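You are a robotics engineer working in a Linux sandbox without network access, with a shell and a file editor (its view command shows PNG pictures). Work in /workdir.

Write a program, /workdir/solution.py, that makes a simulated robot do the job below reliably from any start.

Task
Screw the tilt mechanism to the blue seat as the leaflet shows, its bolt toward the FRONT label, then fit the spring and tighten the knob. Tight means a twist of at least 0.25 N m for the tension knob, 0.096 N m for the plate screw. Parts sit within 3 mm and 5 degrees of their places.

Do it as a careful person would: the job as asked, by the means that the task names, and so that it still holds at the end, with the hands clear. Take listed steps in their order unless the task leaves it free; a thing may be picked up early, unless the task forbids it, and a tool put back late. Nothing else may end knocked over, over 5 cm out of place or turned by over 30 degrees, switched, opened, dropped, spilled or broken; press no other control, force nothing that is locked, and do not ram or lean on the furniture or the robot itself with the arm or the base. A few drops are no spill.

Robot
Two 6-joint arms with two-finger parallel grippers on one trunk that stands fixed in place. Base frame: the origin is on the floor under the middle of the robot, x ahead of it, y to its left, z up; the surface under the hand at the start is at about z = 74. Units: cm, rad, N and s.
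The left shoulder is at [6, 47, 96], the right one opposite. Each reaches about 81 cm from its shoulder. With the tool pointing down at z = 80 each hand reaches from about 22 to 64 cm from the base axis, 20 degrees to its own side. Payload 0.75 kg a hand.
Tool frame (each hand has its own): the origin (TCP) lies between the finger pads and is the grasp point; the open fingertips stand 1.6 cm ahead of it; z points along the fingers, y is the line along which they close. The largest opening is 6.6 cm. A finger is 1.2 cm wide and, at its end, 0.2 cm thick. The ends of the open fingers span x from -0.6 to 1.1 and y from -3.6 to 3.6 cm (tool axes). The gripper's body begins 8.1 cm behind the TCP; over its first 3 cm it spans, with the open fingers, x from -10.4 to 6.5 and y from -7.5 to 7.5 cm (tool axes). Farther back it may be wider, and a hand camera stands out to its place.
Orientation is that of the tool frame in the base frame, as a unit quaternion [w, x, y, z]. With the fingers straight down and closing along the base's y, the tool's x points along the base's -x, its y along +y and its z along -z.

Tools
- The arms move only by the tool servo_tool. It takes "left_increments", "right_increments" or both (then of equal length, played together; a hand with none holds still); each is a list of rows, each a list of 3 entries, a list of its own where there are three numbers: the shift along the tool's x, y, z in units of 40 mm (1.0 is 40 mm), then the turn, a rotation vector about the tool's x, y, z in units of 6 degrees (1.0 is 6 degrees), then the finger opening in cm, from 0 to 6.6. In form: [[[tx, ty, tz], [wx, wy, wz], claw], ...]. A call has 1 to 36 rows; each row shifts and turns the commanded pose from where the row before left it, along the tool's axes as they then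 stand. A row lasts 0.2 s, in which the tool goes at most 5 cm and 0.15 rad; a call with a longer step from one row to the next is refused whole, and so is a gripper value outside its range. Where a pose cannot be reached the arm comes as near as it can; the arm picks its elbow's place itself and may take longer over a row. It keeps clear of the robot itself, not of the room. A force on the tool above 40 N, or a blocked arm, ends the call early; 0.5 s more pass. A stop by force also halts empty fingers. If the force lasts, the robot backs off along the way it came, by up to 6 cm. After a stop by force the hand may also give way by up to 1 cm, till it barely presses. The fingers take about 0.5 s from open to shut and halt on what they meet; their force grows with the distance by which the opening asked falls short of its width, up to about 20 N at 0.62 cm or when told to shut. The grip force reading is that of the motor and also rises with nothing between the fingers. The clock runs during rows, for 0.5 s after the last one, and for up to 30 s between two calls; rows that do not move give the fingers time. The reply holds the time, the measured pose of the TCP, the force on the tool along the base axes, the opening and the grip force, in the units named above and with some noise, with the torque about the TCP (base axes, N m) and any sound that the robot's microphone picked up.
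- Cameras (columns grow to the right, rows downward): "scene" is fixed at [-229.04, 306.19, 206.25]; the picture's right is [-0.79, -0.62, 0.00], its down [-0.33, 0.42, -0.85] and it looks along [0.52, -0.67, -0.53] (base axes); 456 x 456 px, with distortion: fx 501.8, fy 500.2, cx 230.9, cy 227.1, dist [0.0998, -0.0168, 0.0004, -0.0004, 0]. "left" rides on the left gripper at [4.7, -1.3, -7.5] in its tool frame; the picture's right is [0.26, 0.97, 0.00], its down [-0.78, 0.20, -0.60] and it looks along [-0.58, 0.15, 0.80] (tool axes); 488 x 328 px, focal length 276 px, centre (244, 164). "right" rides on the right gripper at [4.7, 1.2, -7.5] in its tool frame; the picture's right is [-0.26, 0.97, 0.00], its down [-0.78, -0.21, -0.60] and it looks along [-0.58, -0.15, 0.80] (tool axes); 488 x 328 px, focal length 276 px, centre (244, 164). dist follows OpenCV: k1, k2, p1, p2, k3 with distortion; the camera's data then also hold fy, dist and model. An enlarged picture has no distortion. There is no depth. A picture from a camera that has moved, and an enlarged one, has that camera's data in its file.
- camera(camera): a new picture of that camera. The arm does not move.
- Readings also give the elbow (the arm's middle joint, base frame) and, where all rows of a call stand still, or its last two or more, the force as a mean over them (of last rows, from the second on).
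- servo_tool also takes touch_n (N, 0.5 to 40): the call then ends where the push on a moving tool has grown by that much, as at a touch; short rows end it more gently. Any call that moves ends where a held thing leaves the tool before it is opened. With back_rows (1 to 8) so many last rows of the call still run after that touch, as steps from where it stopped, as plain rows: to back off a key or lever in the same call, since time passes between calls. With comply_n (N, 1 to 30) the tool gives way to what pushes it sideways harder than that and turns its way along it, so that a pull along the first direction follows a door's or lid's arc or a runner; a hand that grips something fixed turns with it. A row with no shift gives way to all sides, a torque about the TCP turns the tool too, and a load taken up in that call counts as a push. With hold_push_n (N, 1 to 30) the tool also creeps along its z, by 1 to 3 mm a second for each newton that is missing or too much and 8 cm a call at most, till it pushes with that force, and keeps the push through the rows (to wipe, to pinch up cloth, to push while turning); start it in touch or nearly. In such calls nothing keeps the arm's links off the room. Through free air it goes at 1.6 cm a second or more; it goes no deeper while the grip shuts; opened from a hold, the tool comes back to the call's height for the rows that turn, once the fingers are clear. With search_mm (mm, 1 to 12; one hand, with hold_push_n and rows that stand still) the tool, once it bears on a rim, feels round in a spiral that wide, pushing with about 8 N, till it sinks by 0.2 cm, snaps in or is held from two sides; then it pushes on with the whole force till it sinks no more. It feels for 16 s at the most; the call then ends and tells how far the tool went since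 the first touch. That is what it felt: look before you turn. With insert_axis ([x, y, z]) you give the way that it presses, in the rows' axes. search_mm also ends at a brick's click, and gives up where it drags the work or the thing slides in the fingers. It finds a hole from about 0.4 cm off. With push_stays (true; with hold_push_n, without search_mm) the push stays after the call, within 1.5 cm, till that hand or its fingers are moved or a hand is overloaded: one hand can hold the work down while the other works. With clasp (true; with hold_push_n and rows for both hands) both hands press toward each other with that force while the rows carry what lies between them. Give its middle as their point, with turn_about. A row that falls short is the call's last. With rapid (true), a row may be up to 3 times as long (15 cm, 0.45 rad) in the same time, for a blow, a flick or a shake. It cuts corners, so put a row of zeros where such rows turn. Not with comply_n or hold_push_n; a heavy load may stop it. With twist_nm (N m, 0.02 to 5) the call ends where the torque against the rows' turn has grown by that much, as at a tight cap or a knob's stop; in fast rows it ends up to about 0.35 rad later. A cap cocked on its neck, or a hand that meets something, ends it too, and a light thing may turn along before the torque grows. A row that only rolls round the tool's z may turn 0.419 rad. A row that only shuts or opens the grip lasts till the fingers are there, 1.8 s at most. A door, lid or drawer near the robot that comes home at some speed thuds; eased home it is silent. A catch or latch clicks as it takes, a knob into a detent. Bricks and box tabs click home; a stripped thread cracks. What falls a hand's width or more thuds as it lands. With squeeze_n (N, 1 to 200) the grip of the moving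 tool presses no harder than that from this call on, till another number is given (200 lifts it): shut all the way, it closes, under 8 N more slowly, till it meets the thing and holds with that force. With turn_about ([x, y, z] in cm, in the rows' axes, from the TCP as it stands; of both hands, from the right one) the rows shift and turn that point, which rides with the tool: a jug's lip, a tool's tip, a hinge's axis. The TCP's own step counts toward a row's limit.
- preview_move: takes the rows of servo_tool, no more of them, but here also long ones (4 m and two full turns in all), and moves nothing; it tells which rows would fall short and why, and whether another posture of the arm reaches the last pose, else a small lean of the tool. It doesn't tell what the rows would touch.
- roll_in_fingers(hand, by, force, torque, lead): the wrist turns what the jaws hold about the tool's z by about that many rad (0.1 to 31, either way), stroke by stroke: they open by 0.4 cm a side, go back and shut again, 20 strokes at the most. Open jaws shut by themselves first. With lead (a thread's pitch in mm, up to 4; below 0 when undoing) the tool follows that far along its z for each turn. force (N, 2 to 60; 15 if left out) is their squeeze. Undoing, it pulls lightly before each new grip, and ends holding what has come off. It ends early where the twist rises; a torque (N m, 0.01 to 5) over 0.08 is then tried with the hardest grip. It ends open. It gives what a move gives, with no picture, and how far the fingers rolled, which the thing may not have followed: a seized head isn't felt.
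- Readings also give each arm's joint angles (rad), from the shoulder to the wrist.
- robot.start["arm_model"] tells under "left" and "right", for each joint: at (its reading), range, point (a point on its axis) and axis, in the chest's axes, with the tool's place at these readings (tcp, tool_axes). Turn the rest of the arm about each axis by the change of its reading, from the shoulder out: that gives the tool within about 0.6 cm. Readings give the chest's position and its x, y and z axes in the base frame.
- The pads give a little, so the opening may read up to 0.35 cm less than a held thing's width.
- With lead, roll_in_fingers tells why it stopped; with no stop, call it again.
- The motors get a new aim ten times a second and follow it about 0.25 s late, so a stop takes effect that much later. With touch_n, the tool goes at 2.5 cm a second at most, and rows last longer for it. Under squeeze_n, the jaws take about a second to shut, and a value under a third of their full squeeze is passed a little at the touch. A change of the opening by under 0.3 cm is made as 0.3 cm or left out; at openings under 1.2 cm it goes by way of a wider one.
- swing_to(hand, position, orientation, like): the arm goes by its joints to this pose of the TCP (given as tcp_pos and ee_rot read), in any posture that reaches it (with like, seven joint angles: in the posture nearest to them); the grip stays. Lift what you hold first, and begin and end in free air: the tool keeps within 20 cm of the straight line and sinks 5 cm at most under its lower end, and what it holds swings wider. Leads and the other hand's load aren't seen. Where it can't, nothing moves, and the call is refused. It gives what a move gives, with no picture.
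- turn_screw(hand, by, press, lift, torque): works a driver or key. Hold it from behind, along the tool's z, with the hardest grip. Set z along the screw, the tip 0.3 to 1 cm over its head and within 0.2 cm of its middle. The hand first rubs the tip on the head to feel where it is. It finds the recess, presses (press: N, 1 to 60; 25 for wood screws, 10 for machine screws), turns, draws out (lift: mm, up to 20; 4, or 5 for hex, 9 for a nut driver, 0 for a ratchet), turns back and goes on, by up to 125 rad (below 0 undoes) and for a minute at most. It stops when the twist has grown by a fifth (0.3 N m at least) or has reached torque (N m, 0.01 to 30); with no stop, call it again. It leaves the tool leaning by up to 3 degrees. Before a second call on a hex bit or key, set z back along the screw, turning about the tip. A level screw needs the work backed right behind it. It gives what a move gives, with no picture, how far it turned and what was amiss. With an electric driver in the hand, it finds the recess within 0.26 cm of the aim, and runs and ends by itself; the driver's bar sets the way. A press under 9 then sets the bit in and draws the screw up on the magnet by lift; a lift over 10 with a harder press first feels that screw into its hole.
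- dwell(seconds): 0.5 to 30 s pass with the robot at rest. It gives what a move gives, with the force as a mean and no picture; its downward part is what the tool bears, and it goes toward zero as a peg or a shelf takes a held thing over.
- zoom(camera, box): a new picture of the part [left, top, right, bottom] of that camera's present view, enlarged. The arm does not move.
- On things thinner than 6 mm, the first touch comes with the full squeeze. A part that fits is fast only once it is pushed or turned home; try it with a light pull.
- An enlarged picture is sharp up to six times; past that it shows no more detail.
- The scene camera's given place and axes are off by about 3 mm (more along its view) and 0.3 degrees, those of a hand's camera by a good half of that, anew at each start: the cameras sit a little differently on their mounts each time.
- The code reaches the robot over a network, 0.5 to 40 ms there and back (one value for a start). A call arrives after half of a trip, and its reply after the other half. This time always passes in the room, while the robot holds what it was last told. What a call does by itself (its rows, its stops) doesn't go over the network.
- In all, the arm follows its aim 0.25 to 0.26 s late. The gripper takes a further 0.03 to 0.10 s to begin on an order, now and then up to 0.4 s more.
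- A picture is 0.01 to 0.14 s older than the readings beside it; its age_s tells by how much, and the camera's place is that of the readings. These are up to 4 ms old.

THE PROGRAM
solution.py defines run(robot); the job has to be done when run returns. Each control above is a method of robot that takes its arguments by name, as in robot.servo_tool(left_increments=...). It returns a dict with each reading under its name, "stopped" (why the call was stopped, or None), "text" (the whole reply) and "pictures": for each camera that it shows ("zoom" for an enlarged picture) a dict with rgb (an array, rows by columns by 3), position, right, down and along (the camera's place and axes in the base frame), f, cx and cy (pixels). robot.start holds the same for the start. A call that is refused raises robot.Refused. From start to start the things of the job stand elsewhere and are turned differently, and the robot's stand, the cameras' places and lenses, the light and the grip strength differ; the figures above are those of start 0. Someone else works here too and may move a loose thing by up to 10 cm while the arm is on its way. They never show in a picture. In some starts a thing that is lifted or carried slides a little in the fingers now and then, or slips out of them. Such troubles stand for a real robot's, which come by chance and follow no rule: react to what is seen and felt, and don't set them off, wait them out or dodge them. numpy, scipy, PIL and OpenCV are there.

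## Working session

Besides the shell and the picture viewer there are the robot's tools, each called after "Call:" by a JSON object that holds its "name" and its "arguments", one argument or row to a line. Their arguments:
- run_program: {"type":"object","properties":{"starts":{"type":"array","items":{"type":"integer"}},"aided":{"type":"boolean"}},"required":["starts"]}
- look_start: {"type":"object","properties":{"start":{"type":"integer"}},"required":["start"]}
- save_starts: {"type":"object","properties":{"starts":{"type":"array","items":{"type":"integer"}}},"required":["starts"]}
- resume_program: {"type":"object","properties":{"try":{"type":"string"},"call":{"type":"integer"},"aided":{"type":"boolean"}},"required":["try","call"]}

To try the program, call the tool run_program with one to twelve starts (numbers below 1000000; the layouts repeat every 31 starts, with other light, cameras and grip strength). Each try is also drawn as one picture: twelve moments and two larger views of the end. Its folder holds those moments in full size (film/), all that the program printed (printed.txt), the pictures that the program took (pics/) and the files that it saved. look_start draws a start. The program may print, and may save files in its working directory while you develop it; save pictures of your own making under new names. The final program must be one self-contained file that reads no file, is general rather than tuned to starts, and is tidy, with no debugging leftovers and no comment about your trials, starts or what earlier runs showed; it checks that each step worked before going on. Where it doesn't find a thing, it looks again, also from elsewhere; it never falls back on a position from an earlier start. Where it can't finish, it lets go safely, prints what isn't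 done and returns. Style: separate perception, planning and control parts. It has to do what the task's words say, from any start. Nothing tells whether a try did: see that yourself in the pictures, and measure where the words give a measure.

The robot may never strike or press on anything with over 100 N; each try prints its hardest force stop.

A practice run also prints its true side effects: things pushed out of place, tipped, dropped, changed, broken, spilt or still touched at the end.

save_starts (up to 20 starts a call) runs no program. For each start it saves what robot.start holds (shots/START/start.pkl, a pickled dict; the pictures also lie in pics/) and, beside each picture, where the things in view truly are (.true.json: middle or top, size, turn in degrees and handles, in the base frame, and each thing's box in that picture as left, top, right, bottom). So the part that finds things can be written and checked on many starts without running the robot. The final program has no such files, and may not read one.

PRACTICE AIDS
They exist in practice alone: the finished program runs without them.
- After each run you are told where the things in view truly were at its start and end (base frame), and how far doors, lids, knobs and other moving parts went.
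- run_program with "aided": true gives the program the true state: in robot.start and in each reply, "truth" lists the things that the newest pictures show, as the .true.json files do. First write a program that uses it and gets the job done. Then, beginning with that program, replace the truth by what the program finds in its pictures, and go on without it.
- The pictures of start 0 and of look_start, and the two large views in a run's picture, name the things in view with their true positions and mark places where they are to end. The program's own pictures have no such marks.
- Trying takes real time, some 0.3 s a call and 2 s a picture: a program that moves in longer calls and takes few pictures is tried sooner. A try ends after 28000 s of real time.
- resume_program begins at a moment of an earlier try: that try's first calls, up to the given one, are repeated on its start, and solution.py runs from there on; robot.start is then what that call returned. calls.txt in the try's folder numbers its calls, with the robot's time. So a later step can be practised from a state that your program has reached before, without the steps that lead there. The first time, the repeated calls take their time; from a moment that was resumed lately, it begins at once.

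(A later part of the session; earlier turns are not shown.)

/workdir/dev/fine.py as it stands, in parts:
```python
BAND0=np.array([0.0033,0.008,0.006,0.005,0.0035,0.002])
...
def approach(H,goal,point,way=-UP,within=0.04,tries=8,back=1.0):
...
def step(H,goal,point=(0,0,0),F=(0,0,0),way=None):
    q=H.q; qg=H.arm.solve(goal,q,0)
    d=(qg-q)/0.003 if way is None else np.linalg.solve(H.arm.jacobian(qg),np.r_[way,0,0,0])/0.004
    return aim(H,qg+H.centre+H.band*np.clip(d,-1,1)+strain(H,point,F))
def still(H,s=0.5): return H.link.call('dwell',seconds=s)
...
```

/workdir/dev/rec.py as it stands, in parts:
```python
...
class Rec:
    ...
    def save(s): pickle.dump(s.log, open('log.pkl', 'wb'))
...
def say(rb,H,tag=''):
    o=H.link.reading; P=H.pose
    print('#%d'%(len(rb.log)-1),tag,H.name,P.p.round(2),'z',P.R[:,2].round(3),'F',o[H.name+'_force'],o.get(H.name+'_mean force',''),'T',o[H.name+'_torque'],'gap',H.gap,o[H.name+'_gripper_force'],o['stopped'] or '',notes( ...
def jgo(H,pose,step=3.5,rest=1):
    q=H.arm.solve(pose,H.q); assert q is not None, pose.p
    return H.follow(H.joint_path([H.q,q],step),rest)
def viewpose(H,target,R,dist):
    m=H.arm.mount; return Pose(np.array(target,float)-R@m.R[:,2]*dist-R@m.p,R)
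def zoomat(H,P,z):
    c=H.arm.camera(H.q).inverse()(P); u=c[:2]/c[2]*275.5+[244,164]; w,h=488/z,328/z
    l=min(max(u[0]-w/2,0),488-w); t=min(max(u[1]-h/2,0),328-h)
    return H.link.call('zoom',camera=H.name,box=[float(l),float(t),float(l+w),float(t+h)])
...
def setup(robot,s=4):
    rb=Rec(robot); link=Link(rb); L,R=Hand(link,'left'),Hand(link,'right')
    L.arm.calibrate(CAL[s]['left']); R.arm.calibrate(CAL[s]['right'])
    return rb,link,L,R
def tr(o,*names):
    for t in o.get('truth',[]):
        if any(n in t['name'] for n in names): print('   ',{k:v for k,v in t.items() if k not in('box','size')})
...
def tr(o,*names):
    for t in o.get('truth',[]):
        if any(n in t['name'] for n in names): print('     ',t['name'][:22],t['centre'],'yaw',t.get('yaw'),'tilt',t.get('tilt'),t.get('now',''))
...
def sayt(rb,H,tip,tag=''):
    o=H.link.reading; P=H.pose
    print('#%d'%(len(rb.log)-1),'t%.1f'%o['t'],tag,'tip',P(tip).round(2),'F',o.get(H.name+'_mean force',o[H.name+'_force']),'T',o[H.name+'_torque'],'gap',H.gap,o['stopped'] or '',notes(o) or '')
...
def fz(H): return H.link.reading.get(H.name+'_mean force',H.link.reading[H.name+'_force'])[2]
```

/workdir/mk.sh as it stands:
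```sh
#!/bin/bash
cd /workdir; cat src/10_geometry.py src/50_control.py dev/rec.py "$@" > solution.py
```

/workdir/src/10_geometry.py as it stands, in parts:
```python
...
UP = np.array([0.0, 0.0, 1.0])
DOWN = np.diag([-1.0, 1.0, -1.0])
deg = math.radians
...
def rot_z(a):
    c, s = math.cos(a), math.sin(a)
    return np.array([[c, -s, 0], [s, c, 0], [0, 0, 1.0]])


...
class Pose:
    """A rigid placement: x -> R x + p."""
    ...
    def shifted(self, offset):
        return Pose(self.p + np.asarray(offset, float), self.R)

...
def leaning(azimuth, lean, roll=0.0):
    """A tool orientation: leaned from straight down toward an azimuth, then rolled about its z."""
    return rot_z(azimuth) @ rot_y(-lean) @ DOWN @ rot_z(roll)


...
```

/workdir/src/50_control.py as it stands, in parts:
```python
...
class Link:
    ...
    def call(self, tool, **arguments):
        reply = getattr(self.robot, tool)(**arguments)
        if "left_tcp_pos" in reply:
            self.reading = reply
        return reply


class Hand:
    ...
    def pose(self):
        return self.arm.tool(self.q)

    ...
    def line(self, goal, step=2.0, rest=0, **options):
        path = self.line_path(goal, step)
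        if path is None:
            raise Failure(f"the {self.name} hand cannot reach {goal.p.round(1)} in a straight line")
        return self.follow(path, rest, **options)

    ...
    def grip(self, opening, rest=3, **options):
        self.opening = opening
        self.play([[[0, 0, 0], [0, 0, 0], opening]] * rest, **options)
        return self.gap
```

View /workdir/start0/pics/000_scene.png

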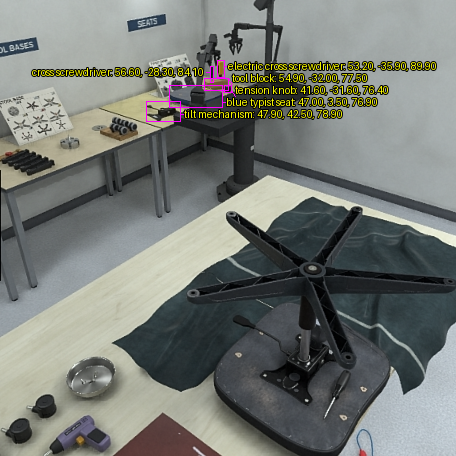

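View /workdir/start0/pics/000_right.png

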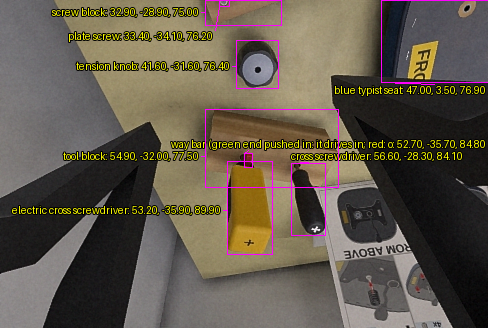

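```bash
cd /workdir; cat dev/e23.py dev/e22.py dev/e21.py dev/e17.py dev/e18.py; cat shots/8/pics/*right.true.json | head -80; cat mm.py lg.py; python tab2.py
```

```text
def run(robot):
    rb,link,L,R=setup(robot,8); R.opening=2.0
    tip=np.array([0,0,2.93])
    try:
        Rd=rot_z(deg(70))@DOWN
        R.centre=np.array([0,-6,-6,0,-1,0])*1e-3; R.band=BAND0
        def look(tag):
            o=zoomat(L,[33.7,-11.5,80.5],6); t=[t for t in o['truth'] if 'plate screw' in t['name'] and t['centre'][1]>-20]
            print('      ',tag,[(x['centre'],x['tilt'],x['yaw']) for x in t],[(x['centre'],x['yaw']) for x in truth(o,'tilt mechanism')],[x['now'] for x in o['truth'] if 'shaft' in x['name']])
        R.grip(0,5); P=R.pose
        for dz in (0.15,0.3,0.6,1.0,1.5):
            step(R,P.shifted([0,0,dz]),tip,way=UP); still(R); sayt(rb,R,tip,'up %.2f'%dz)
        look('out')
        for dz in (1.1,0.8,0.6,0.4,0.2,0,-0.15):
            step(R,P.shifted([0,0,dz]),tip,way=-UP); still(R); sayt(rb,R,tip,'down %.2f'%dz)
        look('in')
        step(R,R.pose); R.grip(2.0); R.line(R.pose.shifted([0,0,12])); R.grip(6.6); look('free')
        R.line(R.pose.shifted([-3,0,10]))
        D=np.array([46.9,-41.25,92]); Rg=leaning(deg(-3),deg(60)); g=Pose(D,Rg)
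        jgo(R,Pose([33,-38,106],Rg)); R.line(g.shifted(-6*Rg[:,2])); approach(R,g.shifted(-5*Rg[:,2]),(0,0,0),way=Rg[:,2],tries=3)
        for d in (3,1,0): step(R,g.shifted(-d*Rg[:,2]))
        R.grip(0,5); say(rb,R,'grip'); tip=R.pose.inverse()(D*[1,1,0]+[0,0,74.6]); print(tip)
        P=R.pose
        for dz in (0.5,1.5,3,6,10,13): step(R,P.shifted([0,0,dz]),way=UP)
        jgo(R,tipgo(R,tip,[33.6,-11.4,86],55)); 
        approach(R,tipgo(R,tip,[33.6,-11.4,83.2],55),tip,tries=3); sayt(rb,R,tip); zoomat(L,[33.6,-11.4,82],5)
        L.line(L.pose.shifted([7,0,0])); zoomat(L,[33.6,-11.4,82],5)
    finally:
        rb.save()
def run(robot):
    rb,link,L,R=setup(robot,8); R.opening=0
    tip=np.array([0,0,2.93])
    try:
        Rd=rot_z(deg(70))@DOWN
        R.centre=np.array([0,-6,-6,0,-1,0])*1e-3; R.band=BAND0
        def look(tag):
            o=zoomat(L,[33.7,-11.5,80.5],6); t=[t for t in o['truth'] if 'plate screw' in t['name'] and t['centre'][1]>-20]
            print('      ',tag,[{k:v for k,v in x.items() if k not in('name','box')} for x in t],[(x['centre'],x['yaw']) for x in truth(o,'tilt mechanism')])
        Hh=[33.6,-11.43,80.05]
        G=lambda dz: Pose(np.array(Hh)+[0,0,dz]-Rd@tip,Rd)
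        for dz in (-0.9,-1.05,-1.2):
            step(R,G(dz),tip,way=-UP); still(R); sayt(rb,R,tip,'dz %.2f'%dz)
        look('in')
        step(R,R.pose)
        R.grip(2.0); look('free'); sayt(rb,R,tip)
        for k in range(5):
            o=link.call('roll_in_fingers',hand='right',by=12.5,lead=0.8,torque=0.12,force=20); sayt(rb,R,tip); look('rolled')
    finally:
        rb.save()
def run(robot):
    rb,link,L,R=setup(robot,8); R.opening=0
    tip=np.array([0,0,2.93])
    try:
        Rd=rot_z(deg(70))@DOWN
        def look(tag):
            o=zoomat(L,[33.7,-11.5,80.5],6); t=[t for t in o['truth'] if 'plate screw' in t['name'] and t['centre'][1]>-20]
            print('      ',tag,[(x['centre'],x['tilt'],x['yaw']) for x in t],[(x['centre'],x['yaw']) for x in truth(o,'tilt mechanism')])
        for k,Hh in enumerate(([33.82,-11.65,80.05],[33.59,-11.43,80.05])):
            G=lambda dz: Pose(np.array(Hh)+[0,0,dz]-Rd@tip,Rd)
            if k==0: approach(R,G(2.0),tip,tries=3)
            approach(R,G(0.4),tip); zoomat(R,Hh,4)
            for dz in (0.15,0,-0.15,-0.3,-0.45,-0.6,-0.8):
                step(R,G(dz),tip,way=-UP); still(R); sayt(rb,R,tip,'dz %.2f'%dz)
                if R.gap<0.5: return
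            look('in')
            step(R,G(0.4),tip,way=UP)
    finally:
        rb.save()
def go(H,pose,n=2):
    q=H.arm.solve(pose,H.q); assert q is not None,pose.p
    off=getattr(H,'off',np.zeros(6))
    for k in range(n):
        aim(H,q+off)
        if k<n-1: off=off+(q-H.q)
def run(robot):
    rb,link,L,R=setup(robot,8); R.opening=0
    S=np.array([25.95,-28.289,77.15]); tip=np.array([-0.27,-0.139,17.157])
    try:
        Rd=rot_z(deg(30))@DOWN
        L.line(L.pose.shifted([0,0,6]))
        jgo(L,viewpose(L,S+[0,0,2],leaning(deg(-85),deg(35)),27))
        go(R,Pose(S+[0,0,1]-Rd@tip,Rd),3); sayt(rb,R,tip)
        o=zoomat(L,S+[0,0,1],5); tr(o,'screw')
        o=zoomat(R,S+[0,0,1],3)
        for press in (5,8):
            o=link.call('turn_screw',hand='right',by=6,press=press,lift=15); sayt(rb,R,tip); print(o['text'][-400:])
            o=zoomat(L,S+[0,0,1],5); tr(o,'plate screw','shaft')
            go(R,Pose(S+[0,0,0.6]-Rd@tip,Rd),3)
    finally:
        rb.save()
def run(robot):
    rb,link,L,R=setup(robot,8)
    try:
        T=np.array([77,3.8,88])
        L.line(L.pose.shifted([0,0,8]))
        jgo(L,viewpose(L,T,leaning(deg(-10),deg(35)),42))
        o=link.call('camera',camera='left')
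        o=zoomat(L,T+[0,9,0],2.5);o=zoomat(L,T+[0,-9,0],2.5)
    finally:
        rb.save()
{"time_s": 0.0, "things": [{"name": "blue typist seat", "centre": [41.3, -1.5, 76.9], "size": [36.0, 38.0, 5.8], "yaw": -93.0, "tilt": 0, "foot_top_z": [74.0, 79.8], "box": [405, 0, 488, 90]}, {"name": "tilt mechanism", "centre": [46.1, 38.0, 78.9], "size": [23.9, 28.4, 9.8], "yaw": -72.0, "tilt": 0, "foot_top_z": [74.0, 83.8]}, {"name": "tension spring", "centre": [37.7, -23.9, 76.0], "size": [3.0, 3.0, 4.0], "yaw": -92.0, "tilt": 0, "foot_top_z": [74.0, 78.0], "box": [359, 0, 394, 17]}, {"name": "tension knob", "centre": [37.1, -34.1, 76.4], "size": [5.4, 5.4, 4.8], "yaw": 41.0, "tilt": 0, "foot_top_z": [74.0, 78.8], "box": [274, 0, 321, 45]}, {"name": "electric cross screwdriver", "centre": [46.6, -41.3, 89.9], "size": [4.2, 4.2, 13.4], "yaw": -93.0, "tilt": 0, "foot_top_z": [83.2, 96.6], "box": [245, 114, 295, 202]}, {"name": "way bar (green end pushed in: it drives in; red: o", "centre": [46.1, -41.2, 84.8], "moves": "slides", "axis": [-1.0, 0.04, -0.01], "now": 0.5, "shut_open": [-0.5, 0.5], "box": [256, 104, 264, 118]}, {"name": "cross screwdriver", "centre": [47.0, -32.9, 84.1], "size": [3.2, 2.8, 19.0], "yaw": -93.0, "tilt": 1, "foot_top_z": [74.6, 93.6], "box": [317, 98, 357, 162]}, {"name": "tool block", "centre": [46.9, -37.0, 77.5], "size": [19.0, 7.0, 7.0], "yaw": -93.0, "tilt": 0, "foot_top_z": [74.0, 81.0], "box": [219, 53, 362, 142]}, {"name": "screw block", "centre": [26.6, -33.6, 75.0], "size": [15.0, 4.4, 2.0], "yaw": -78.0, "tilt": 0, "foot_top_z": [74.0, 76.0]}, {"name": "leaflet", "centre": [77.0, 3.8, 87.3], "size": [42.0, 19.3, 26.5], "yaw": -94.0, "tilt": 0, "foot_top_z": [74.0, 100.5], "box": [452, 180, 488, 214]}]}import sys,cv2,numpy as np
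# mm.py out cols scale files...
out,cols,sc=sys.argv[1],int(sys.argv[2]),float(sys.argv[3])
ims=[]
for f in sys.argv[4:]:
    im=cv2.imread(f); im=cv2.resize(im,(int(488*sc),int(328*sc)),interpolation=cv2.INTER_CUBIC if sc>1 else cv2.INTER_AREA)
    cv2.putText(im,f.split('/')[-1][:-4],(3,14),0,0.45,(0,0,255),1); ims.append(im)
while len(ims)%cols: ims.append(np.zeros_like(ims[0]))
cv2.imwrite(out,np.vstack([np.hstack(ims[i:i+cols]) for i in range(0,len(ims),cols)]))
import sys
exec(open('dev/off.py').read())
run,h,a,b=sys.argv[1],sys.argv[2],int(sys.argv[3]),int(sys.argv[4])
L=pickle.load(open(run+'/log.pkl','rb')); A=Arm(h,L[0][2]); A.calibrate(CAL[int(run.split('start')[1])][h])
for i,(n,kw,o) in list(enumerate(L))[a:b]:
    if 'left_tcp_pos' in o: print(i,n,o['t'],A.tool(A.joints_of(o)).p.round(2),o[h+'_force'],o[h+'_finger_gap'],o[h+'_gripper_force'],o.get('stopped') or '',notes(o) if 'text' in o and i else '')
 0  47.0   3.5  -90| 47.9  42.5 -103|                | 41.6 -31.6  -64| 32.9 -28.9  -84| 53.2 -35.9 -114|                 [0.5] [36.0, 38.0, 5.8] set()
 1  60.9   6.3  -92| 54.2  43.3  -78| 52.6 -24.7 -123| 51.4 -33.5  -80| 42.2 -23.7  -80| 63.4 -35.3  -79|                 [0.5] [36.0, 38.0, 5.8] set()
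 2  52.2   5.0   93| 53.1  44.4  -20| 49.4 -20.3  -72| 43.7 -30.5  -48| 33.9 -26.8  -93| 63.5 -34.6  -89|                 [0.5] [36.0, 38.0, 5.8] set()
 3  56.9   4.7  -90| 55.3  44.5    8| 57.0 -18.2  -67| 61.0 -26.9  -73| 44.3 -28.6  -88| 74.5 -33.5  -72|                 [0.5] [36.0, 38.0, 5.8] set()
 4  45.4   1.0  -89| 43.5  37.0  -83| 40.5 -26.6  -73| 39.0 -35.8  -82| 26.7 -27.7  -78| 50.1 -34.8 -127|                 [0.5] [36.0, 38.0, 5.8] set()
 5  46.4   5.0  -91| 47.5  38.5  -96| 47.2 -16.9   78| 35.9 -35.6  -99|                | 56.6 -32.3  -98|                 [0.5] [36.0, 38.0, 5.8] set()
 6  50.8   4.8  -89| 52.9  41.7  -98| 50.5 -23.8 -104| 47.9 -33.3 -115| 34.1 -24.3  -91| 65.2 -31.0  -61|                 [0.5] [36.0, 38.0, 5.8] set()
 7  50.7   5.0  -94| 47.8  43.4 -103| 47.3 -17.9   22| 43.3 -29.0  -97| 31.8 -23.6 -107| 57.8 -32.0 -103|                 [0.5] [36.0, 38.0, 5.8] set()
 8  41.3  -1.5  -93| 46.1  38.0  -72| 37.7 -23.9  -92| 37.1 -34.1   41| 26.6 -33.6  -78| 46.6 -41.3  -93| 77.0   3.8  -94 [0.5] [36.0, 38.0, 5.8] set()
 9  49.0   4.3  -95| 42.6  39.8  -93| 40.1 -22.6  -92| 42.0 -35.6  -94| 29.9 -27.0  -88| 52.8 -34.0 -103|                 [0.5] [36.0, 38.0, 5.8] set()
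10  52.8   0.0  -90| 58.6  37.8  -89| 48.1 -24.0  -89| 46.4 -35.4  -99| 36.2 -28.0 -103| 57.8 -36.0 -125|                 [0.5] [36.0, 38.0, 5.8] set()
11  42.5   0.9  -89| 42.6  37.6  -80| 42.8 -20.6  -96| 37.1 -38.1  -93| 28.0 -33.2  -94| 57.9 -33.7  -93| 74.9 -12.3  -92 [0.5] [36.0, 38.0, 5.8] set()
12  46.4   2.3  -92| 45.5  37.2  -86| 38.7 -21.8  -93| 39.8 -32.4 -102| 31.3 -29.7  -83| 56.1 -34.7  -72|                 [0.5] [36.0, 38.0, 5.8] set()
13  52.8   0.7  -86| 55.2  38.3 -101| 50.5 -31.0 -112| 46.8 -38.8  -57| 37.0 -31.5 -104| 65.4 -35.1  -80|                 [0.5] [36.0, 38.0, 5.8] set()
14  52.8   2.0  -89| 50.5  40.3  -94| 40.7 -20.5  111| 45.9 -32.6  -81| 34.1 -25.8  -91| 59.2 -32.2  -89|                 [0.5] [36.0, 38.0, 5.8] set()
15  48.5   3.4  -94| 43.2  41.1  -79| 38.9 -25.4   91| 42.7 -35.9  -84| 33.2 -29.0  -93| 56.0 -34.9 -100|                 [0.5] [36.0, 38.0, 5.8] set()
16  42.4   4.2  -95| 42.3  39.7  -94| 33.5 -25.5  109| 35.3 -36.0  -17|                | 49.0 -36.8  -98|                 [0.5] [36.0, 38.0, 5.8] set()
17  50.3   4.7  -85| 45.1  42.1  -95| 46.4 -26.5  -86| 47.3 -36.1  -67|                | 58.0 -34.4 -102|                 [0.5] [36.0, 38.0, 5.8] set()
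18  49.4   6.2  -92| 48.1  43.6  -94| 41.7 -19.0 -112| 38.3 -33.2   80| 29.8 -27.2  -83| 53.3 -31.6 -118|                 [0.5] [36.0, 38.0, 5.8] set()
19  57.7   4.4  -85| 64.0  40.3  -82| 50.5 -25.8  -64| 60.6 -25.2 -128| 43.4 -31.8  -83| 72.4 -33.2 -115|                 [0.5] [36.0, 38.0, 5.8] set()
20  46.1  -0.4  -92| 48.2  37.9  -73| 41.1 -27.0 -112| 40.8 -36.1  -89| 32.1 -29.2  -72| 53.0 -35.6 -126|                 [0.5] [36.0, 38.0, 5.8] set()
21  47.7   3.7  -94| 46.6  40.4  -85| 51.2 -21.6  -99| 42.3 -28.3   -7| 31.2 -29.2  -82| 63.5 -31.7 -110|                 [0.5] [36.0, 38.0, 5.8] set()
22  42.8  -1.5  -96| 48.8  36.5 -111| 32.2 -26.6 -133| 33.2 -36.2 -166| 25.2 -31.5  -93| 45.9 -40.2 -122|                 [0.5] [36.0, 38.0, 5.8] set()
23  48.7   3.2  -90| 54.5  40.8  -94|                | 42.3 -36.6  123| 30.8 -26.0 -101| 67.3 -31.3  -62|                 [0.5] [36.0, 38.0, 5.8] set()
24  47.9   5.2  -86| 51.3  41.7  -92| 41.0 -24.4 -107| 39.1 -34.5   20| 30.7 -30.4  -92| 51.7 -34.3 -106|                 [0.5] [36.0, 38.0, 5.8] set()
25  57.1   0.2  -90| 57.8  36.0  -85|                | 48.7 -38.1  103| 35.4 -27.7  -81| 60.7 -38.0 -105|                 [0.5] [36.0, 38.0, 5.8] set()
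26  47.7   3.4  -90| 43.6  42.2  -75|                | 41.3 -33.3  -97| 32.7 -29.3  -80| 60.0 -33.7 -123|                 [0.5] [36.0, 38.0, 5.8] set()
27  52.5   4.2  -89| 51.3  40.2 -100| 38.8 -18.0  -86|                | 37.1 -30.0  -74| 64.2 -33.7 -112|                 [0.5] [36.0, 38.0, 5.8] set()
28  41.7   5.9  -88| 39.3  39.1  -93| 35.3 -19.9 -123| 38.9 -27.5  -76|                | 50.4 -29.6  -78| 75.6  12.6  -91 [0.5] [36.0, 38.0, 5.8] set()
29  57.8   6.2  -89| 62.6  42.6  -94| 48.7 -24.7  -83| 55.4 -28.6   82| 40.1 -30.7 -101| 69.7 -29.7 -112|                 [0.5] [36.0, 38.0, 5.8] set()
30  48.5   4.8  -96| 45.8  42.6  -96| 40.2 -22.1 -112| 45.4 -30.0 -149| 32.1 -25.8 -106| 57.8 -36.2  -81|                 [0.5] [36.0, 38.0, 5.8] set()
31  47.0   3.5  -90| 47.9  42.5 -103| 50.9 -18.2 -159| 41.6 -31.6  -64| 32.8 -28.9  -84| 53.1 -35.9 -114|                 [0.5] [36.0, 38.0, 5.8] set()
32  60.9   6.4  -92| 54.2  43.3  -78| 52.6 -24.7 -123| 51.4 -33.5  -80| 42.2 -23.6  -80| 63.4 -35.2  -79|                 [0.5] [36.0, 38.0, 5.8] set()
33  52.2   5.0   93| 53.1  44.4  -20| 49.4 -20.3  -72| 43.7 -30.5  -48| 33.9 -26.8  -93| 63.5 -34.6  -89|                 [0.5] [36.0, 38.0, 5.8] set()
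```

```bash
cd /workdir; cat > dev/e25.py <<'EOF'
def run(robot):
    rb,link,L,R=setup(robot,8)
    try:
        say(rb,L); say(rb,R)
        S=np.array([38.0,-23.8,76]); K=np.array([37.4,-34.0,76.4]); B=np.array([41.3,-6.9,87])
        jgo(R,viewpose(R,S,leaning(deg(40),deg(35)),20)); o=zoomat(R,S,3); tr(o,'spring','knob','mech')
        jgo(R,viewpose(R,K,leaning(deg(20),deg(35)),20)); o=zoomat(R,K,2.5)
        jgo(R,viewpose(R,S,leaning(deg(40),deg(0)),20)); o=zoomat(R,S,3); o=zoomat(R,K,2.5)
        R.line(R.pose.shifted([0,0,10]))
        jgo(R,viewpose(R,B,leaning(deg(60),deg(50)),25)); o=zoomat(R,B-[0,0,2],2); tr(o,'mech')
    finally:
        rb.save()
EOF
./mk.sh dev/fine.py dev/e25.py; tail -5 runs/015_start8/calls.txt
```

```text
48 61.3 s camera
49 61.3 s zoom
50 61.4 s zoom
51 61.4 s zoom
52 61.4 s zoom
```

Call:
{"name": "resume_program", "arguments": {
  "try": "runs/015_start8",
  "call": 47,
  "aided": true
}}

```text
start 8: the program ran to its end; ended at 73 s after 10 calls; force stops 0; side effects: none; picture: runs/042_start8/film.png
truly, at the start (base frame, cm): blue typist seat middle [41.3, -1.5, 76.9], turned -93.0 degrees; tilt mechanism middle [46.1, 38.0, 78.9], turned -72.0 degrees; tension spring middle [37.7, -23.9, 76.0], turned -92.0 degrees; tension knob middle [37.1, -34.1, 76.4], turned 41.0 degrees; electric cross screwdriver middle [46.6, -41.3, 89.9], turned -93.0 degrees; way bar (green end pushed in: it drives in; red: o middle [46.1, -41.2, 84.8], slid to 0.5 (shut -0.5, open 0.5); cross screwdriver middle [47.0, -32.9, 84.1], turned -93.0 degrees; tool block middle [46.9, -37.0, 77.5], turned -93.0 degrees; screw block middle [26.6, -33.6, 75.0], turned -78.0 degrees; leaflet middle [77.0, 3.8, 87.3],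 turned -94.0 degrees
truly, at the end (base frame, cm): blue typist seat middle [41.3, -1.5, 76.9], turned -93.0 degrees; tilt mechanism middle [46.7, -1.9, 84.7], turned -93.0 degrees; tension spring middle [37.7, -23.9, 76.0], turned -92.0 degrees; tension knob middle [37.1, -34.1, 76.4], turned 41.0 degrees; plate screw middle [27.0, -35.3, 76.2], turned -78.0 degrees; plate screw middle [27.7, -38.7, 76.2], turned -78.0 degrees; screw block middle [26.6, -33.6, 75.0], turned -78.0 degrees; cross screwdriver middle [47.0, -32.9, 84.1], turned -93.0 degrees; tool block middle [46.9, -37.0, 77.5], turned -93.0 degrees; way bar (green end pushed in: it drives in; red: o middle [46.1, -41.2, 84.8], slid to 0.5 (shut -0.5, open 0.5); electric cross screwdriver middle [46.6, -41.3, 89.9], turned -93.0 degrees; electric cross screwdriver shaft middle [46.6, -41.3, 79.5], turned to 0.0 degrees (shut 0.0, open 360.0); leaflet middle [77.0, 3.8, 87.3], turned -94.0 degrees
truly, parts that move: way bar (green end pushed in: it drives in; red: o slides from -5 (shut) to 5 (open) mm: 5 at the start, 5 to 5 on the way, 5 at the end; electric cross screwdriver shaft turns from 0 (shut) to 360 (open) degrees: 0 at the start, 0 to 0 on the way, 0 at the end
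#0  left [41.96 -2.14 92.59] z [-0.013 -0.44  -0.898] F [-0.1, 0.5, -2.4]  T [-0.08, -0.05, 0.03] gap 6.59 0.0  
#0  right [ 23.63  -9.66 104.83] z [ 0.001 -0.016 -1.   ] F [-0.4, -0.9, 0.4]  T [-0.02, 0.03, 0.0] gap 6.59 0.1  
      tilt mechanism [46.7, -1.9, 84.7] yaw -93.0 tilt 0 
      tension spring [37.7, -23.9, 76.0] yaw -92.0 tilt 0 
      tension knob [37.1, -34.1, 76.4] yaw 41.0 tilt 0 
      tilt mechanism [46.7, -1.9, 84.7] yaw -93.0 tilt 0
```

```bash
cd /workdir; ls runs/042_start8/pics; python mm.py m1.png 3 1.0 runs/042_start8/pics/*zoom*.png
```

```text
060_zoom.json
060_zoom.png
063_zoom.json
063_zoom.png
065_zoom.json
065_zoom.png
066_zoom.json
066_zoom.png
070_zoom.json
070_zoom.png
```

View /workdir/m1.png

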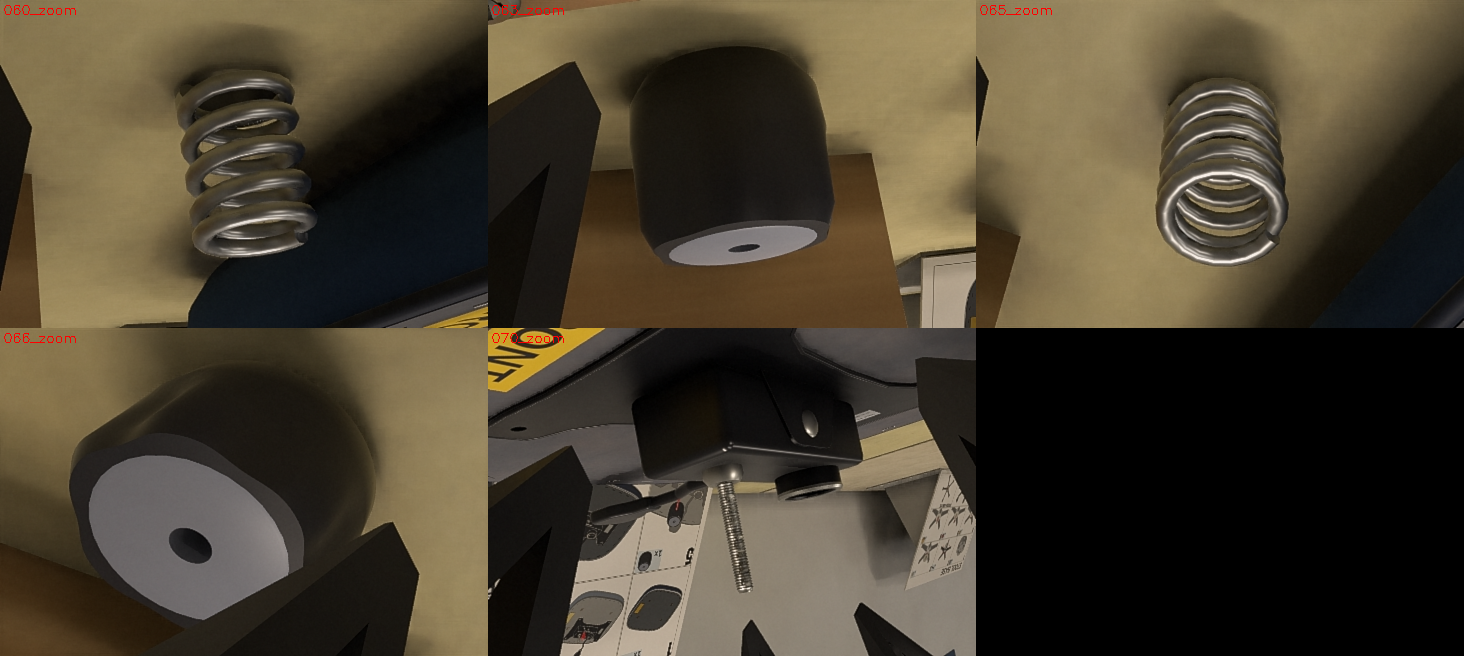

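```bash
cd /workdir; cat > dev/e26.py <<'EOF'
def run(robot):
    rb,link,L,R=setup(robot,8)
    try:
        S=np.array([38.0,-23.8,76]); K=np.array([37.4,-34.0,76.4]); B=np.array([41.3,-6.9,89.56])
        R.centre=np.array([0,-6,-6,0,-1,0])*1e-3; R.band=BAND0
        L.line(L.pose.shifted([0,0,10])); L.line(L.pose.shifted([0,8,0]))
        jgo(L,viewpose(L,B-[0,0,2],leaning(deg(-45),deg(40)),25))
        def look(tag,z=2.5):
            o=zoomat(L,B-[0,0,1],z); print(tag); tr(o,'spring','knob','mech')
        look('start',4)
        Rd=rot_z(deg(60))@DOWN
        jgo(R,Pose(S+[0,0,12],Rd)); R.grip(5); approach(R,Pose(S+[0,0,4.5],Rd),(0,0,0),tries=3)
        for z in (3,1.0): step(R,Pose(S+[0,0,z],Rd),way=-UP)
        R.grip(0,5); say(rb,R,'grip'); tip=np.array([0,0,R.pose.p[2]-74])
        R.line(R.pose.shifted([0,0,19])); o=zoomat(R,R.pose(tip*0.5),1.5); tr(o,'spring')
        G=lambda dz: Pose(B+[0,0,dz]-Rd@tip,Rd)
        jgo(R,G(3)); approach(R,G(1),tip,tries=3); look('hover')
        for dz in (0,-1,-2.5,-4,-4.8,-5.2,-5.5,-5.7,-5.9):
            step(R,G(dz),tip,way=-UP); still(R); sayt(rb,R,tip,'dz %.2f'%dz)
        look('down'); step(R,R.pose); R.grip(5); look('released'); R.line(R.pose.shifted([0,0,10])); R.grip(6.6)
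        Rd=rot_z(deg(90))@DOWN
        jgo(R,Pose(K+[0,0,18],Rd)); jgo(R,Pose(K+[0,0,9],Rd)); approach(R,Pose(K+[0,0,5.5],Rd),(0,0,0),tries=3); o=zoomat(R,K,1.5)
        for z in (3.5,2,1.0): step(R,Pose(K+[0,0,z],Rd),way=-UP); say(rb,R)
        R.grip(0,5); say(rb,R,'grip'); tip=np.array([0,0,R.pose.p[2]-74]); print(tip)
        R.line(R.pose.shifted([0,0,19])); o=zoomat(R,R.pose(tip*0.5),1.2); tr(o,'knob')
        Rd=rot_z(deg(60))@DOWN
        jgo(R,G(3)); approach(R,G(0.6),tip,tries=4); look('hover'); L.line(L.pose.shifted([6,0,-5])); look('hover')
    finally:
        rb.save()
EOF
./mk.sh dev/fine.py dev/e26.py
```

```text
(no output)
```

Call:
{"name": "resume_program", "arguments": {
  "try": "runs/015_start8",
  "call": 47,
  "aided": true
}}

```text
start 8: the program ran to its end; ended at 132 s after 70 calls; force stops 0; side effects: ty knob is still touched; picture: runs/043_start8/film.png
truly, at the start (base frame, cm): blue typist seat middle [41.3, -1.5, 76.9], turned -93.0 degrees; tilt mechanism middle [46.1, 38.0, 78.9], turned -72.0 degrees; tension spring middle [37.7, -23.9, 76.0], turned -92.0 degrees; tension knob middle [37.1, -34.1, 76.4], turned 41.0 degrees; electric cross screwdriver middle [46.6, -41.3, 89.9], turned -93.0 degrees; way bar (green end pushed in: it drives in; red: o middle [46.1, -41.2, 84.8], slid to 0.5 (shut -0.5, open 0.5); cross screwdriver middle [47.0, -32.9, 84.1], turned -93.0 degrees; tool block middle [46.9, -37.0, 77.5], turned -93.0 degrees; screw block middle [26.6, -33.6, 75.0], turned -78.0 degrees; leaflet middle [77.0, 3.8, 87.3], turned -94.0 degrees
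truly, at the end (base frame, cm): blue typist seat middle [41.3, -1.5, 76.9], turned -93.0 degrees; tilt mechanism middle [46.7, -1.9, 84.7], turned -93.0 degrees; tension spring middle [41.1, -7.1, 85.9], turned -92.0 degrees; tension knob middle [40.9, -7.0, 92.4], turned 11.0 degrees; plate screw middle [27.0, -35.3, 76.2], turned -78.0 degrees; plate screw middle [27.7, -38.7, 76.2], turned -78.0 degrees; cross screwdriver middle [47.0, -32.9, 84.1], turned -93.0 degrees; tool block middle [46.9, -37.0, 77.5], turned -93.0 degrees; electric cross screwdriver middle [46.6, -41.3, 89.9], turned -93.0 degrees; screw block middle [26.6, -33.6, 75.0], turned -78.0 degrees; way bar (green end pushed in: it drives in; red: o middle [46.1, -41.2, 84.8], slid to 0.5 (shut -0.5, open 0.5); electric cross screwdriver shaft middle [46.6, -41.3, 79.5], turned to 0.0 degrees (shut 0.0, open 360.0); leaflet middle [77.0, 3.8, 87.3], turned -94.0 degrees
truly, parts that move: way bar (green end pushed in: it drives in; red: o slides from -5 (shut) to 5 (open) mm: 5 at the start, 5 to 5 on the way, 5 at the end; electric cross screwdriver shaft turns from 0 (shut) to 360 (open) degrees: 0 at the start, 0 to 0 on the way, 0 at the end
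17 -23.79  77.  ] z [ 0.006 -0.    -1.   ] F [-0.4, -0.6, 4.4] [0.45, -0.26, 4.59] T [0.06, 0.04, -0.01] gap 2.91 22.3  
      tension spring [37.6, -24.0, 95.1] yaw -92.0 tilt 0 
hover
      tilt mechanism [46.7, -1.9, 84.7] yaw -93.0 tilt 0 
      tension spring [40.9, -7.1, 92.5] yaw -92.0 tilt 0 
      tension knob [37.1, -34.1, 76.4] yaw 41.0 tilt 0 
#25 t89.4 dz 0.00 tip [41.33 -6.87 89.56] F [0.2, 0.18, 0.82] T [-0.08, 0.1, 0.0] gap 2.91  
#27 t91.2 dz -1.00 tip [41.35 -6.88 88.58] F [0.3, 0.34, 0.98] T [-0.04, 0.1, 0.0] gap 2.91  
#29 t93.0 dz -2.50 tip [41.32 -6.89 87.04] F [0.49, 0.23, 1.01] T [-0.05, 0.1, 0.02] gap 2.91  
#31 t94.8 dz -4.00 tip [41.32 -6.89 85.53] F [0.23, 0.33, 0.83] T [-0.07, 0.09, -0.03] gap 2.91  
#33 t96.5 dz -4.80 tip [41.33 -6.87 84.76] F [0.19, 0.27, 0.85] T [-0.08, 0.03, -0.01] gap 2.91  
#35 t98.2 dz -5.20 tip [41.32 -6.89 84.39] F [0.48, 0.41, 1.15] T [-0.07, 0.05, 0.01] gap 2.91  
#37 t100.0 dz -5.50 tip [41.38 -6.91 84.13] F [1.19, -0.39, 1.83] T [-0.09, 0.1, -0.03] gap 2.91  
#39 t101.7 dz -5.70 tip [41.4  -6.95 83.85] F [0.5, -0.11, 1.41] T [-0.05, 0.05, -0.01] gap 2.91  
#41 t103.5 dz -5.90 tip [41.43 -6.93 83.85] F [0.98, 0.05, 10.57] T [-0.09, 0.1, -0.02] gap 2.91  
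down
      tilt mechanism [46.7, -1.9, 84.7] yaw -93.0 tilt 0 
      tension spring [41.1, -7.1, 85.9] yaw -92.0 tilt 0 
      tension knob [37.1, -34.1, 76.4] yaw 41.0 tilt 0 
released
      tilt mechanism [46.7, -1.9, 84.7] yaw -93.0 tilt 0 
      tension spring [41.1, -7.1, 85.9] yaw -92.0 tilt 0 
      tension knob [37.1, -34.1, 76.4] yaw 41.0 tilt 0 
#57  right [ 37.46 -34.03  79.87] z [ 0.002 -0.001 -1.   ] F [0.7, 0.5, 0.7]  T [-0.01, 0.08, 0.01] gap 6.59 0.0  
#58  right [ 37.46 -34.03  78.46] z [ 0.002 -0.    -1.   ] F [0.7, 0.4, 0.7]  T [0.0, 0.1, -0.01] gap 6.59 0.1  
#59  right [ 37.49 -34.03  77.44] z [ 0.001 -0.002 -1.   ] F [-0.7, 0.0, 1.8]  T [0.01, 0.06, -0.02] gap 6.59 0.1  
#60 grip right [ 37.52 -34.    77.4 ] z [ 0.002 -0.    -1.   ] F [0.6, 0.3, 5.9] [0.1, 0.06, 3.9] T [-0.02, 0.24, -0.01] gap 5.21 21.8  
[0.    0.    3.398]
      tension knob [36.9, -34.1, 95.3] yaw 42.0 tilt 0 
hover
      tilt mechanism [46.7, -1.9, 84.7] yaw -93.0 tilt 0 
      tension spring [41.1, -7.1, 85.9] yaw -92.0 tilt 0 
      tension knob [41.0, -7.0, 92.5] yaw 11.0 tilt 0 
hover
      tilt mechanism [46.7, -1.9, 84.7] yaw -93.0 tilt 0 
      tension spring [41.1, -7.1, 85.9] yaw -92.0 tilt 0 
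      tension knob [40.9, -7.0, 92.4] yaw 11.0 tilt 0
```

```bash
cd /workdir; ls runs/043_start8/pics; python mm.py m1.png 3 1.0 runs/043_start8/pics/*zoom*.png; tail -2 runs/043_start8/calls.txt
```

```text
063_zoom.json
063_zoom.png
076_zoom.json
076_zoom.png
085_zoom.json
085_zoom.png
107_zoom.json
107_zoom.png
111_zoom.json
111_zoom.png
124_zoom.json
124_zoom.png
131_zoom.json
131_zoom.png
137_zoom.json
137_zoom.png
140_zoom.json
140_zoom.png
116 131.8 s servo_tool
117 131.8 s zoom
```

View /workdir/m1.png

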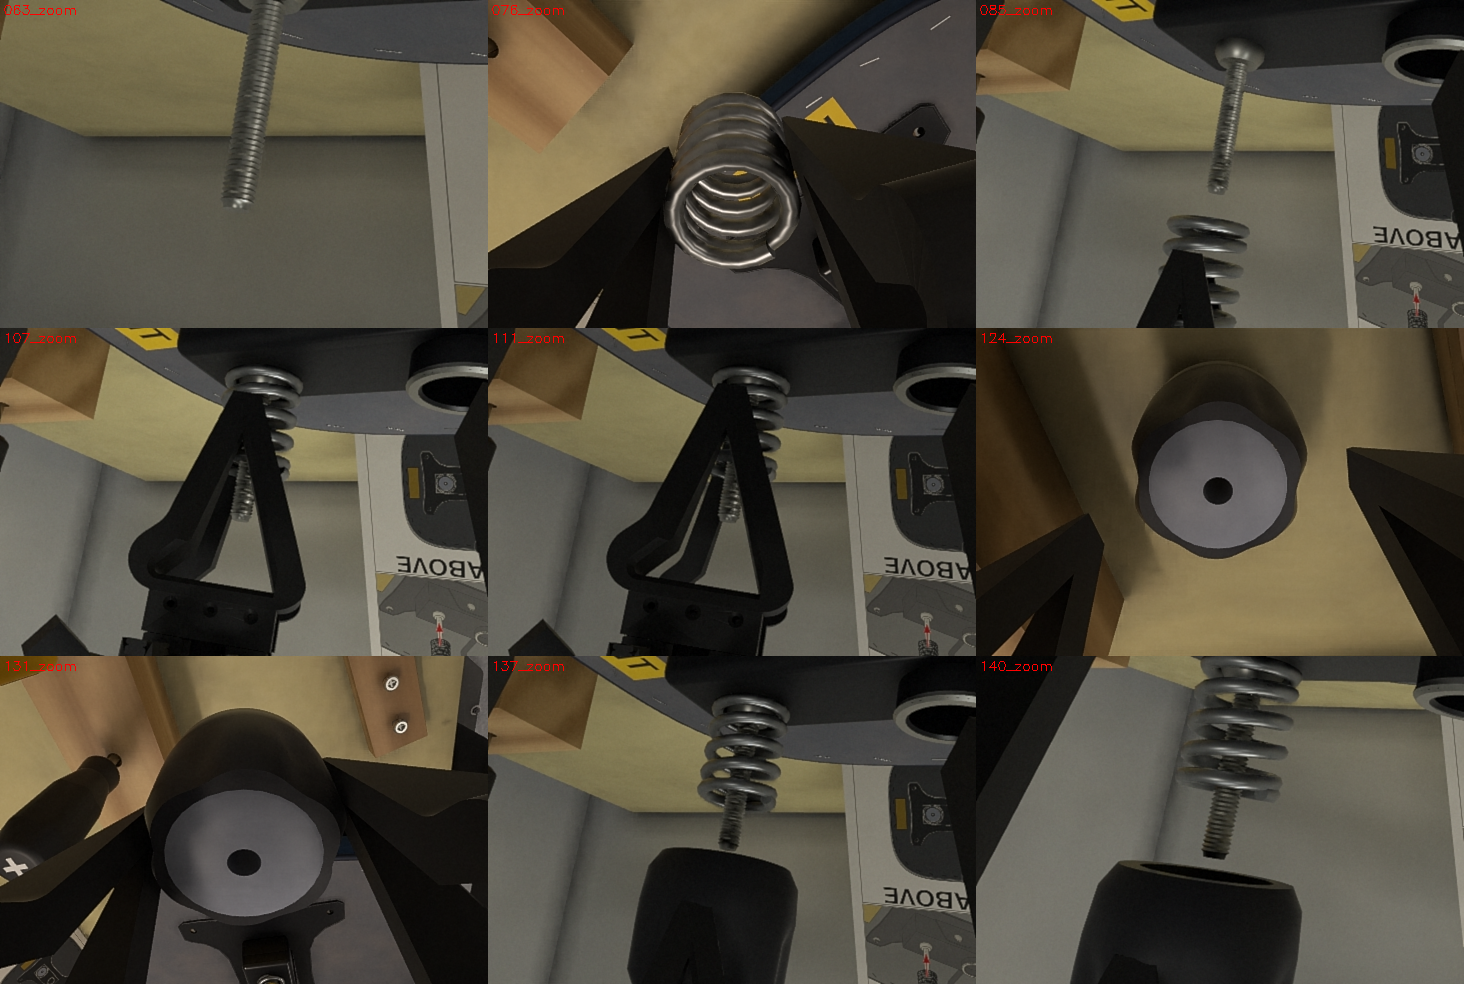

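```bash
cd /workdir; cat > dev/e27.py <<'EOF'
def run(robot):
    rb,link,L,R=setup(robot,8); R.opening=0
    try:
        B=np.array([41.38,-6.93,89.56]); tip=np.array([0,0,3.398])
        R.centre=np.array([0,-7,-7,0,-1,0])*1e-3; R.band=BAND0
        def look(tag,z=2.0):
            o=zoomat(L,B-[0,0,1],z); print(tag); tr(o,'spring','knob','mech')
        Rd=rot_z(deg(60))@DOWN
        G=lambda dz: Pose(B+[0,0,dz]-Rd@tip,Rd)
        approach(R,G(0.0),tip,tries=4)
        for dz in np.arange(-0.5,-5.6,-0.4):
            step(R,G(dz),tip,way=-UP); still(R); sayt(rb,R,tip,'dz %.2f'%dz)
            if fz(R)>7: break
        look('down')
        step(R,R.pose); R.grip(6.6); look('free')
        for k in range(8):
            o=link.call('roll_in_fingers',hand='right',by=6.3,lead=1.25,torque=0.35,force=20); sayt(rb,R,tip); look('rolled')
    finally:
        rb.save()
EOF
./mk.sh dev/fine.py dev/e27.py
```

```text
(no output)
```

Call:
{"name": "resume_program", "arguments": {
  "try": "runs/043_start8",
  "call": 117,
  "aided": true
}}

```text
start 8: the program ran to its end; ended at 378 s after 46 calls; force stops 0; side effects: none; picture: runs/044_start8/film.png
truly, at the start (base frame, cm): blue typist seat middle [41.3, -1.5, 76.9], turned -93.0 degrees; tilt mechanism middle [46.1, 38.0, 78.9], turned -72.0 degrees; tension spring middle [37.7, -23.9, 76.0], turned -92.0 degrees; tension knob middle [37.1, -34.1, 76.4], turned 41.0 degrees; electric cross screwdriver middle [46.6, -41.3, 89.9], turned -93.0 degrees; way bar (green end pushed in: it drives in; red: o middle [46.1, -41.2, 84.8], slid to 0.5 (shut -0.5, open 0.5); cross screwdriver middle [47.0, -32.9, 84.1], turned -93.0 degrees; tool block middle [46.9, -37.0, 77.5], turned -93.0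 degrees; screw block middle [26.6, -33.6, 75.0], turned -78.0 degrees; leaflet middle [77.0, 3.8, 87.3], turned -94.0 degrees
truly, at the end (base frame, cm): blue typist seat middle [41.3, -1.6, 76.9], turned -93.0 degrees; tilt mechanism middle [46.3, -2.6, 84.7], turned -96.0 degrees; tension spring middle [40.4, -7.5, 85.9], turned -96.0 degrees; tension knob middle [40.5, -7.5, 87.7], turned -14.0 degrees; plate screw middle [27.0, -35.3, 76.2], turned -78.0 degrees; plate screw middle [27.7, -38.7, 76.2], turned -78.0 degrees; cross screwdriver middle [47.0, -32.9, 84.1], turned -93.0 degrees; tool block middle [46.9, -37.0, 77.5], turned -93.0 degrees; screw block middle [26.6, -33.6, 75.0], turned -78.0 degrees; way bar (green end pushed in: it drives in; red: o middle [46.1, -41.2, 84.8], slid to 0.5 (shut -0.5, open 0.5); electric cross screwdriver middle [46.6, -41.3, 89.9], turned -93.0 degrees; electric cross screwdriver shaft middle [46.6, -41.3, 79.5], turned to 0.0 degrees (shut 0.0, open 360.0); leaflet middle [77.0, 3.8, 87.3], turned -94.0 degrees
truly, parts that move: way bar (green end pushed in: it drives in; red: o slides from -5 (shut) to 5 (open) mm: 5 at the start, 5 to 5 on the way, 5 at the end; electric cross screwdriver shaft turns from 0 (shut) to 360 (open) degrees: 0 at the start, 0 to 0 on the way, 0 at the end
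0 
      tension spring [41.1, -7.2, 85.9] yaw -92.0 tilt 0 
      tension knob [41.2, -7.2, 88.3] yaw 12.0 tilt 0 
#33 t217.2  tip [41.39 -7.14 85.92] F [1.37, 1.76, 0.26] T [-0.05, 0.08, -0.05] gap 6.57  ['fingers rolled: 6.301', 'strokes: 4']
rolled
      tilt mechanism [46.7, -2.1, 84.7] yaw -93.0 tilt 0 
      tension spring [41.1, -7.2, 85.9] yaw -92.0 tilt 0 
      tension knob [41.1, -7.3, 88.2] yaw 13.0 tilt 0 
#35 t252.5  tip [41.46 -7.08 85.55] F [2.18, 2.67, 0.24] T [-0.06, 0.06, -0.05] gap 6.57  ['fingers rolled: 6.301', 'strokes: 4']
rolled
      tilt mechanism [46.6, -2.2, 84.7] yaw -93.0 tilt 0 
      tension spring [41.0, -7.3, 85.9] yaw -92.0 tilt 0 
      tension knob [41.0, -7.4, 88.1] yaw 13.0 tilt 0 
#37 t292.9  tip [41.41 -7.27 84.59] F [-2.4, -2.2, -0.04] T [0.07, -0.07, 0.03] gap 6.55  ['fingers rolled: 6.301', 'strokes: 4']
rolled
      tilt mechanism [46.6, -2.2, 84.7] yaw -93.0 tilt 0 
      tension spring [41.0, -7.4, 85.9] yaw -92.0 tilt 0 
      tension knob [41.0, -7.5, 87.9] yaw 14.0 tilt 0 
#39 t329.5  tip [41.38 -7.24 83.89] F [-2.22, -2.41, 0.08] T [0.04, -0.07, 0.02] gap 6.59  ['fingers rolled: 6.301', 'strokes: 4']
rolled
      tilt mechanism [46.5, -2.3, 84.7] yaw -93.0 tilt 0 
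      tension spring [40.9, -7.4, 85.9] yaw -92.0 tilt 0 
      tension knob [41.0, -7.5, 87.8] yaw 13.0 tilt 0 
#41 t356.1  tip [41.21 -7.35 83.35] F [-1.05, -1.87, -0.9] T [0.07, 0.0, -0.02] gap 6.55  ['fingers rolled: 6.301', 'strokes: 4']
rolled
      tilt mechanism [46.4, -2.4, 84.7] yaw -93.0 tilt 0 
      tension spring [40.8, -7.5, 85.9] yaw -93.0 tilt 0 
      tension knob [40.8, -7.6, 87.7] yaw 13.0 tilt 0 
#43 t367.4  tip [41.21 -7.36 83.34] F [1.25, 1.71, 0.47] T [-0.06, 0.02, 0.02] gap 6.55 the twist at the wrist rose to the torque asked for ['fingers rolled: 0.122', 'strokes: 2', 'stopped: the twist at the wrist rose to the torque asked for']
rolled
      tilt mechanism [46.4, -2.4, 84.7] yaw -93.0 tilt 0 
      tension spring [40.8, -7.5, 85.9] yaw -93.0 tilt 0 
      tension knob [40.8, -7.6, 87.7] yaw -9.0 tilt 0 
#45 t378.4  tip [40.99 -7.31 83.31] F [1.26, 1.32, 0.31] T [-0.1, 0.03, -0.02] gap 6.55 the twist at the wrist rose to the torque asked for ['fingers rolled: 0.0', 'strokes: 2', 'stopped: the twist at the wrist rose to the torque asked for']
rolled
      tilt mechanism [46.3, -2.6, 84.7] yaw -96.0 tilt 0 
      tension spring [40.4, -7.5, 85.9] yaw -96.0 tilt 0 
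      tension knob [40.5, -7.5, 87.7] yaw -14.0 tilt 0
```

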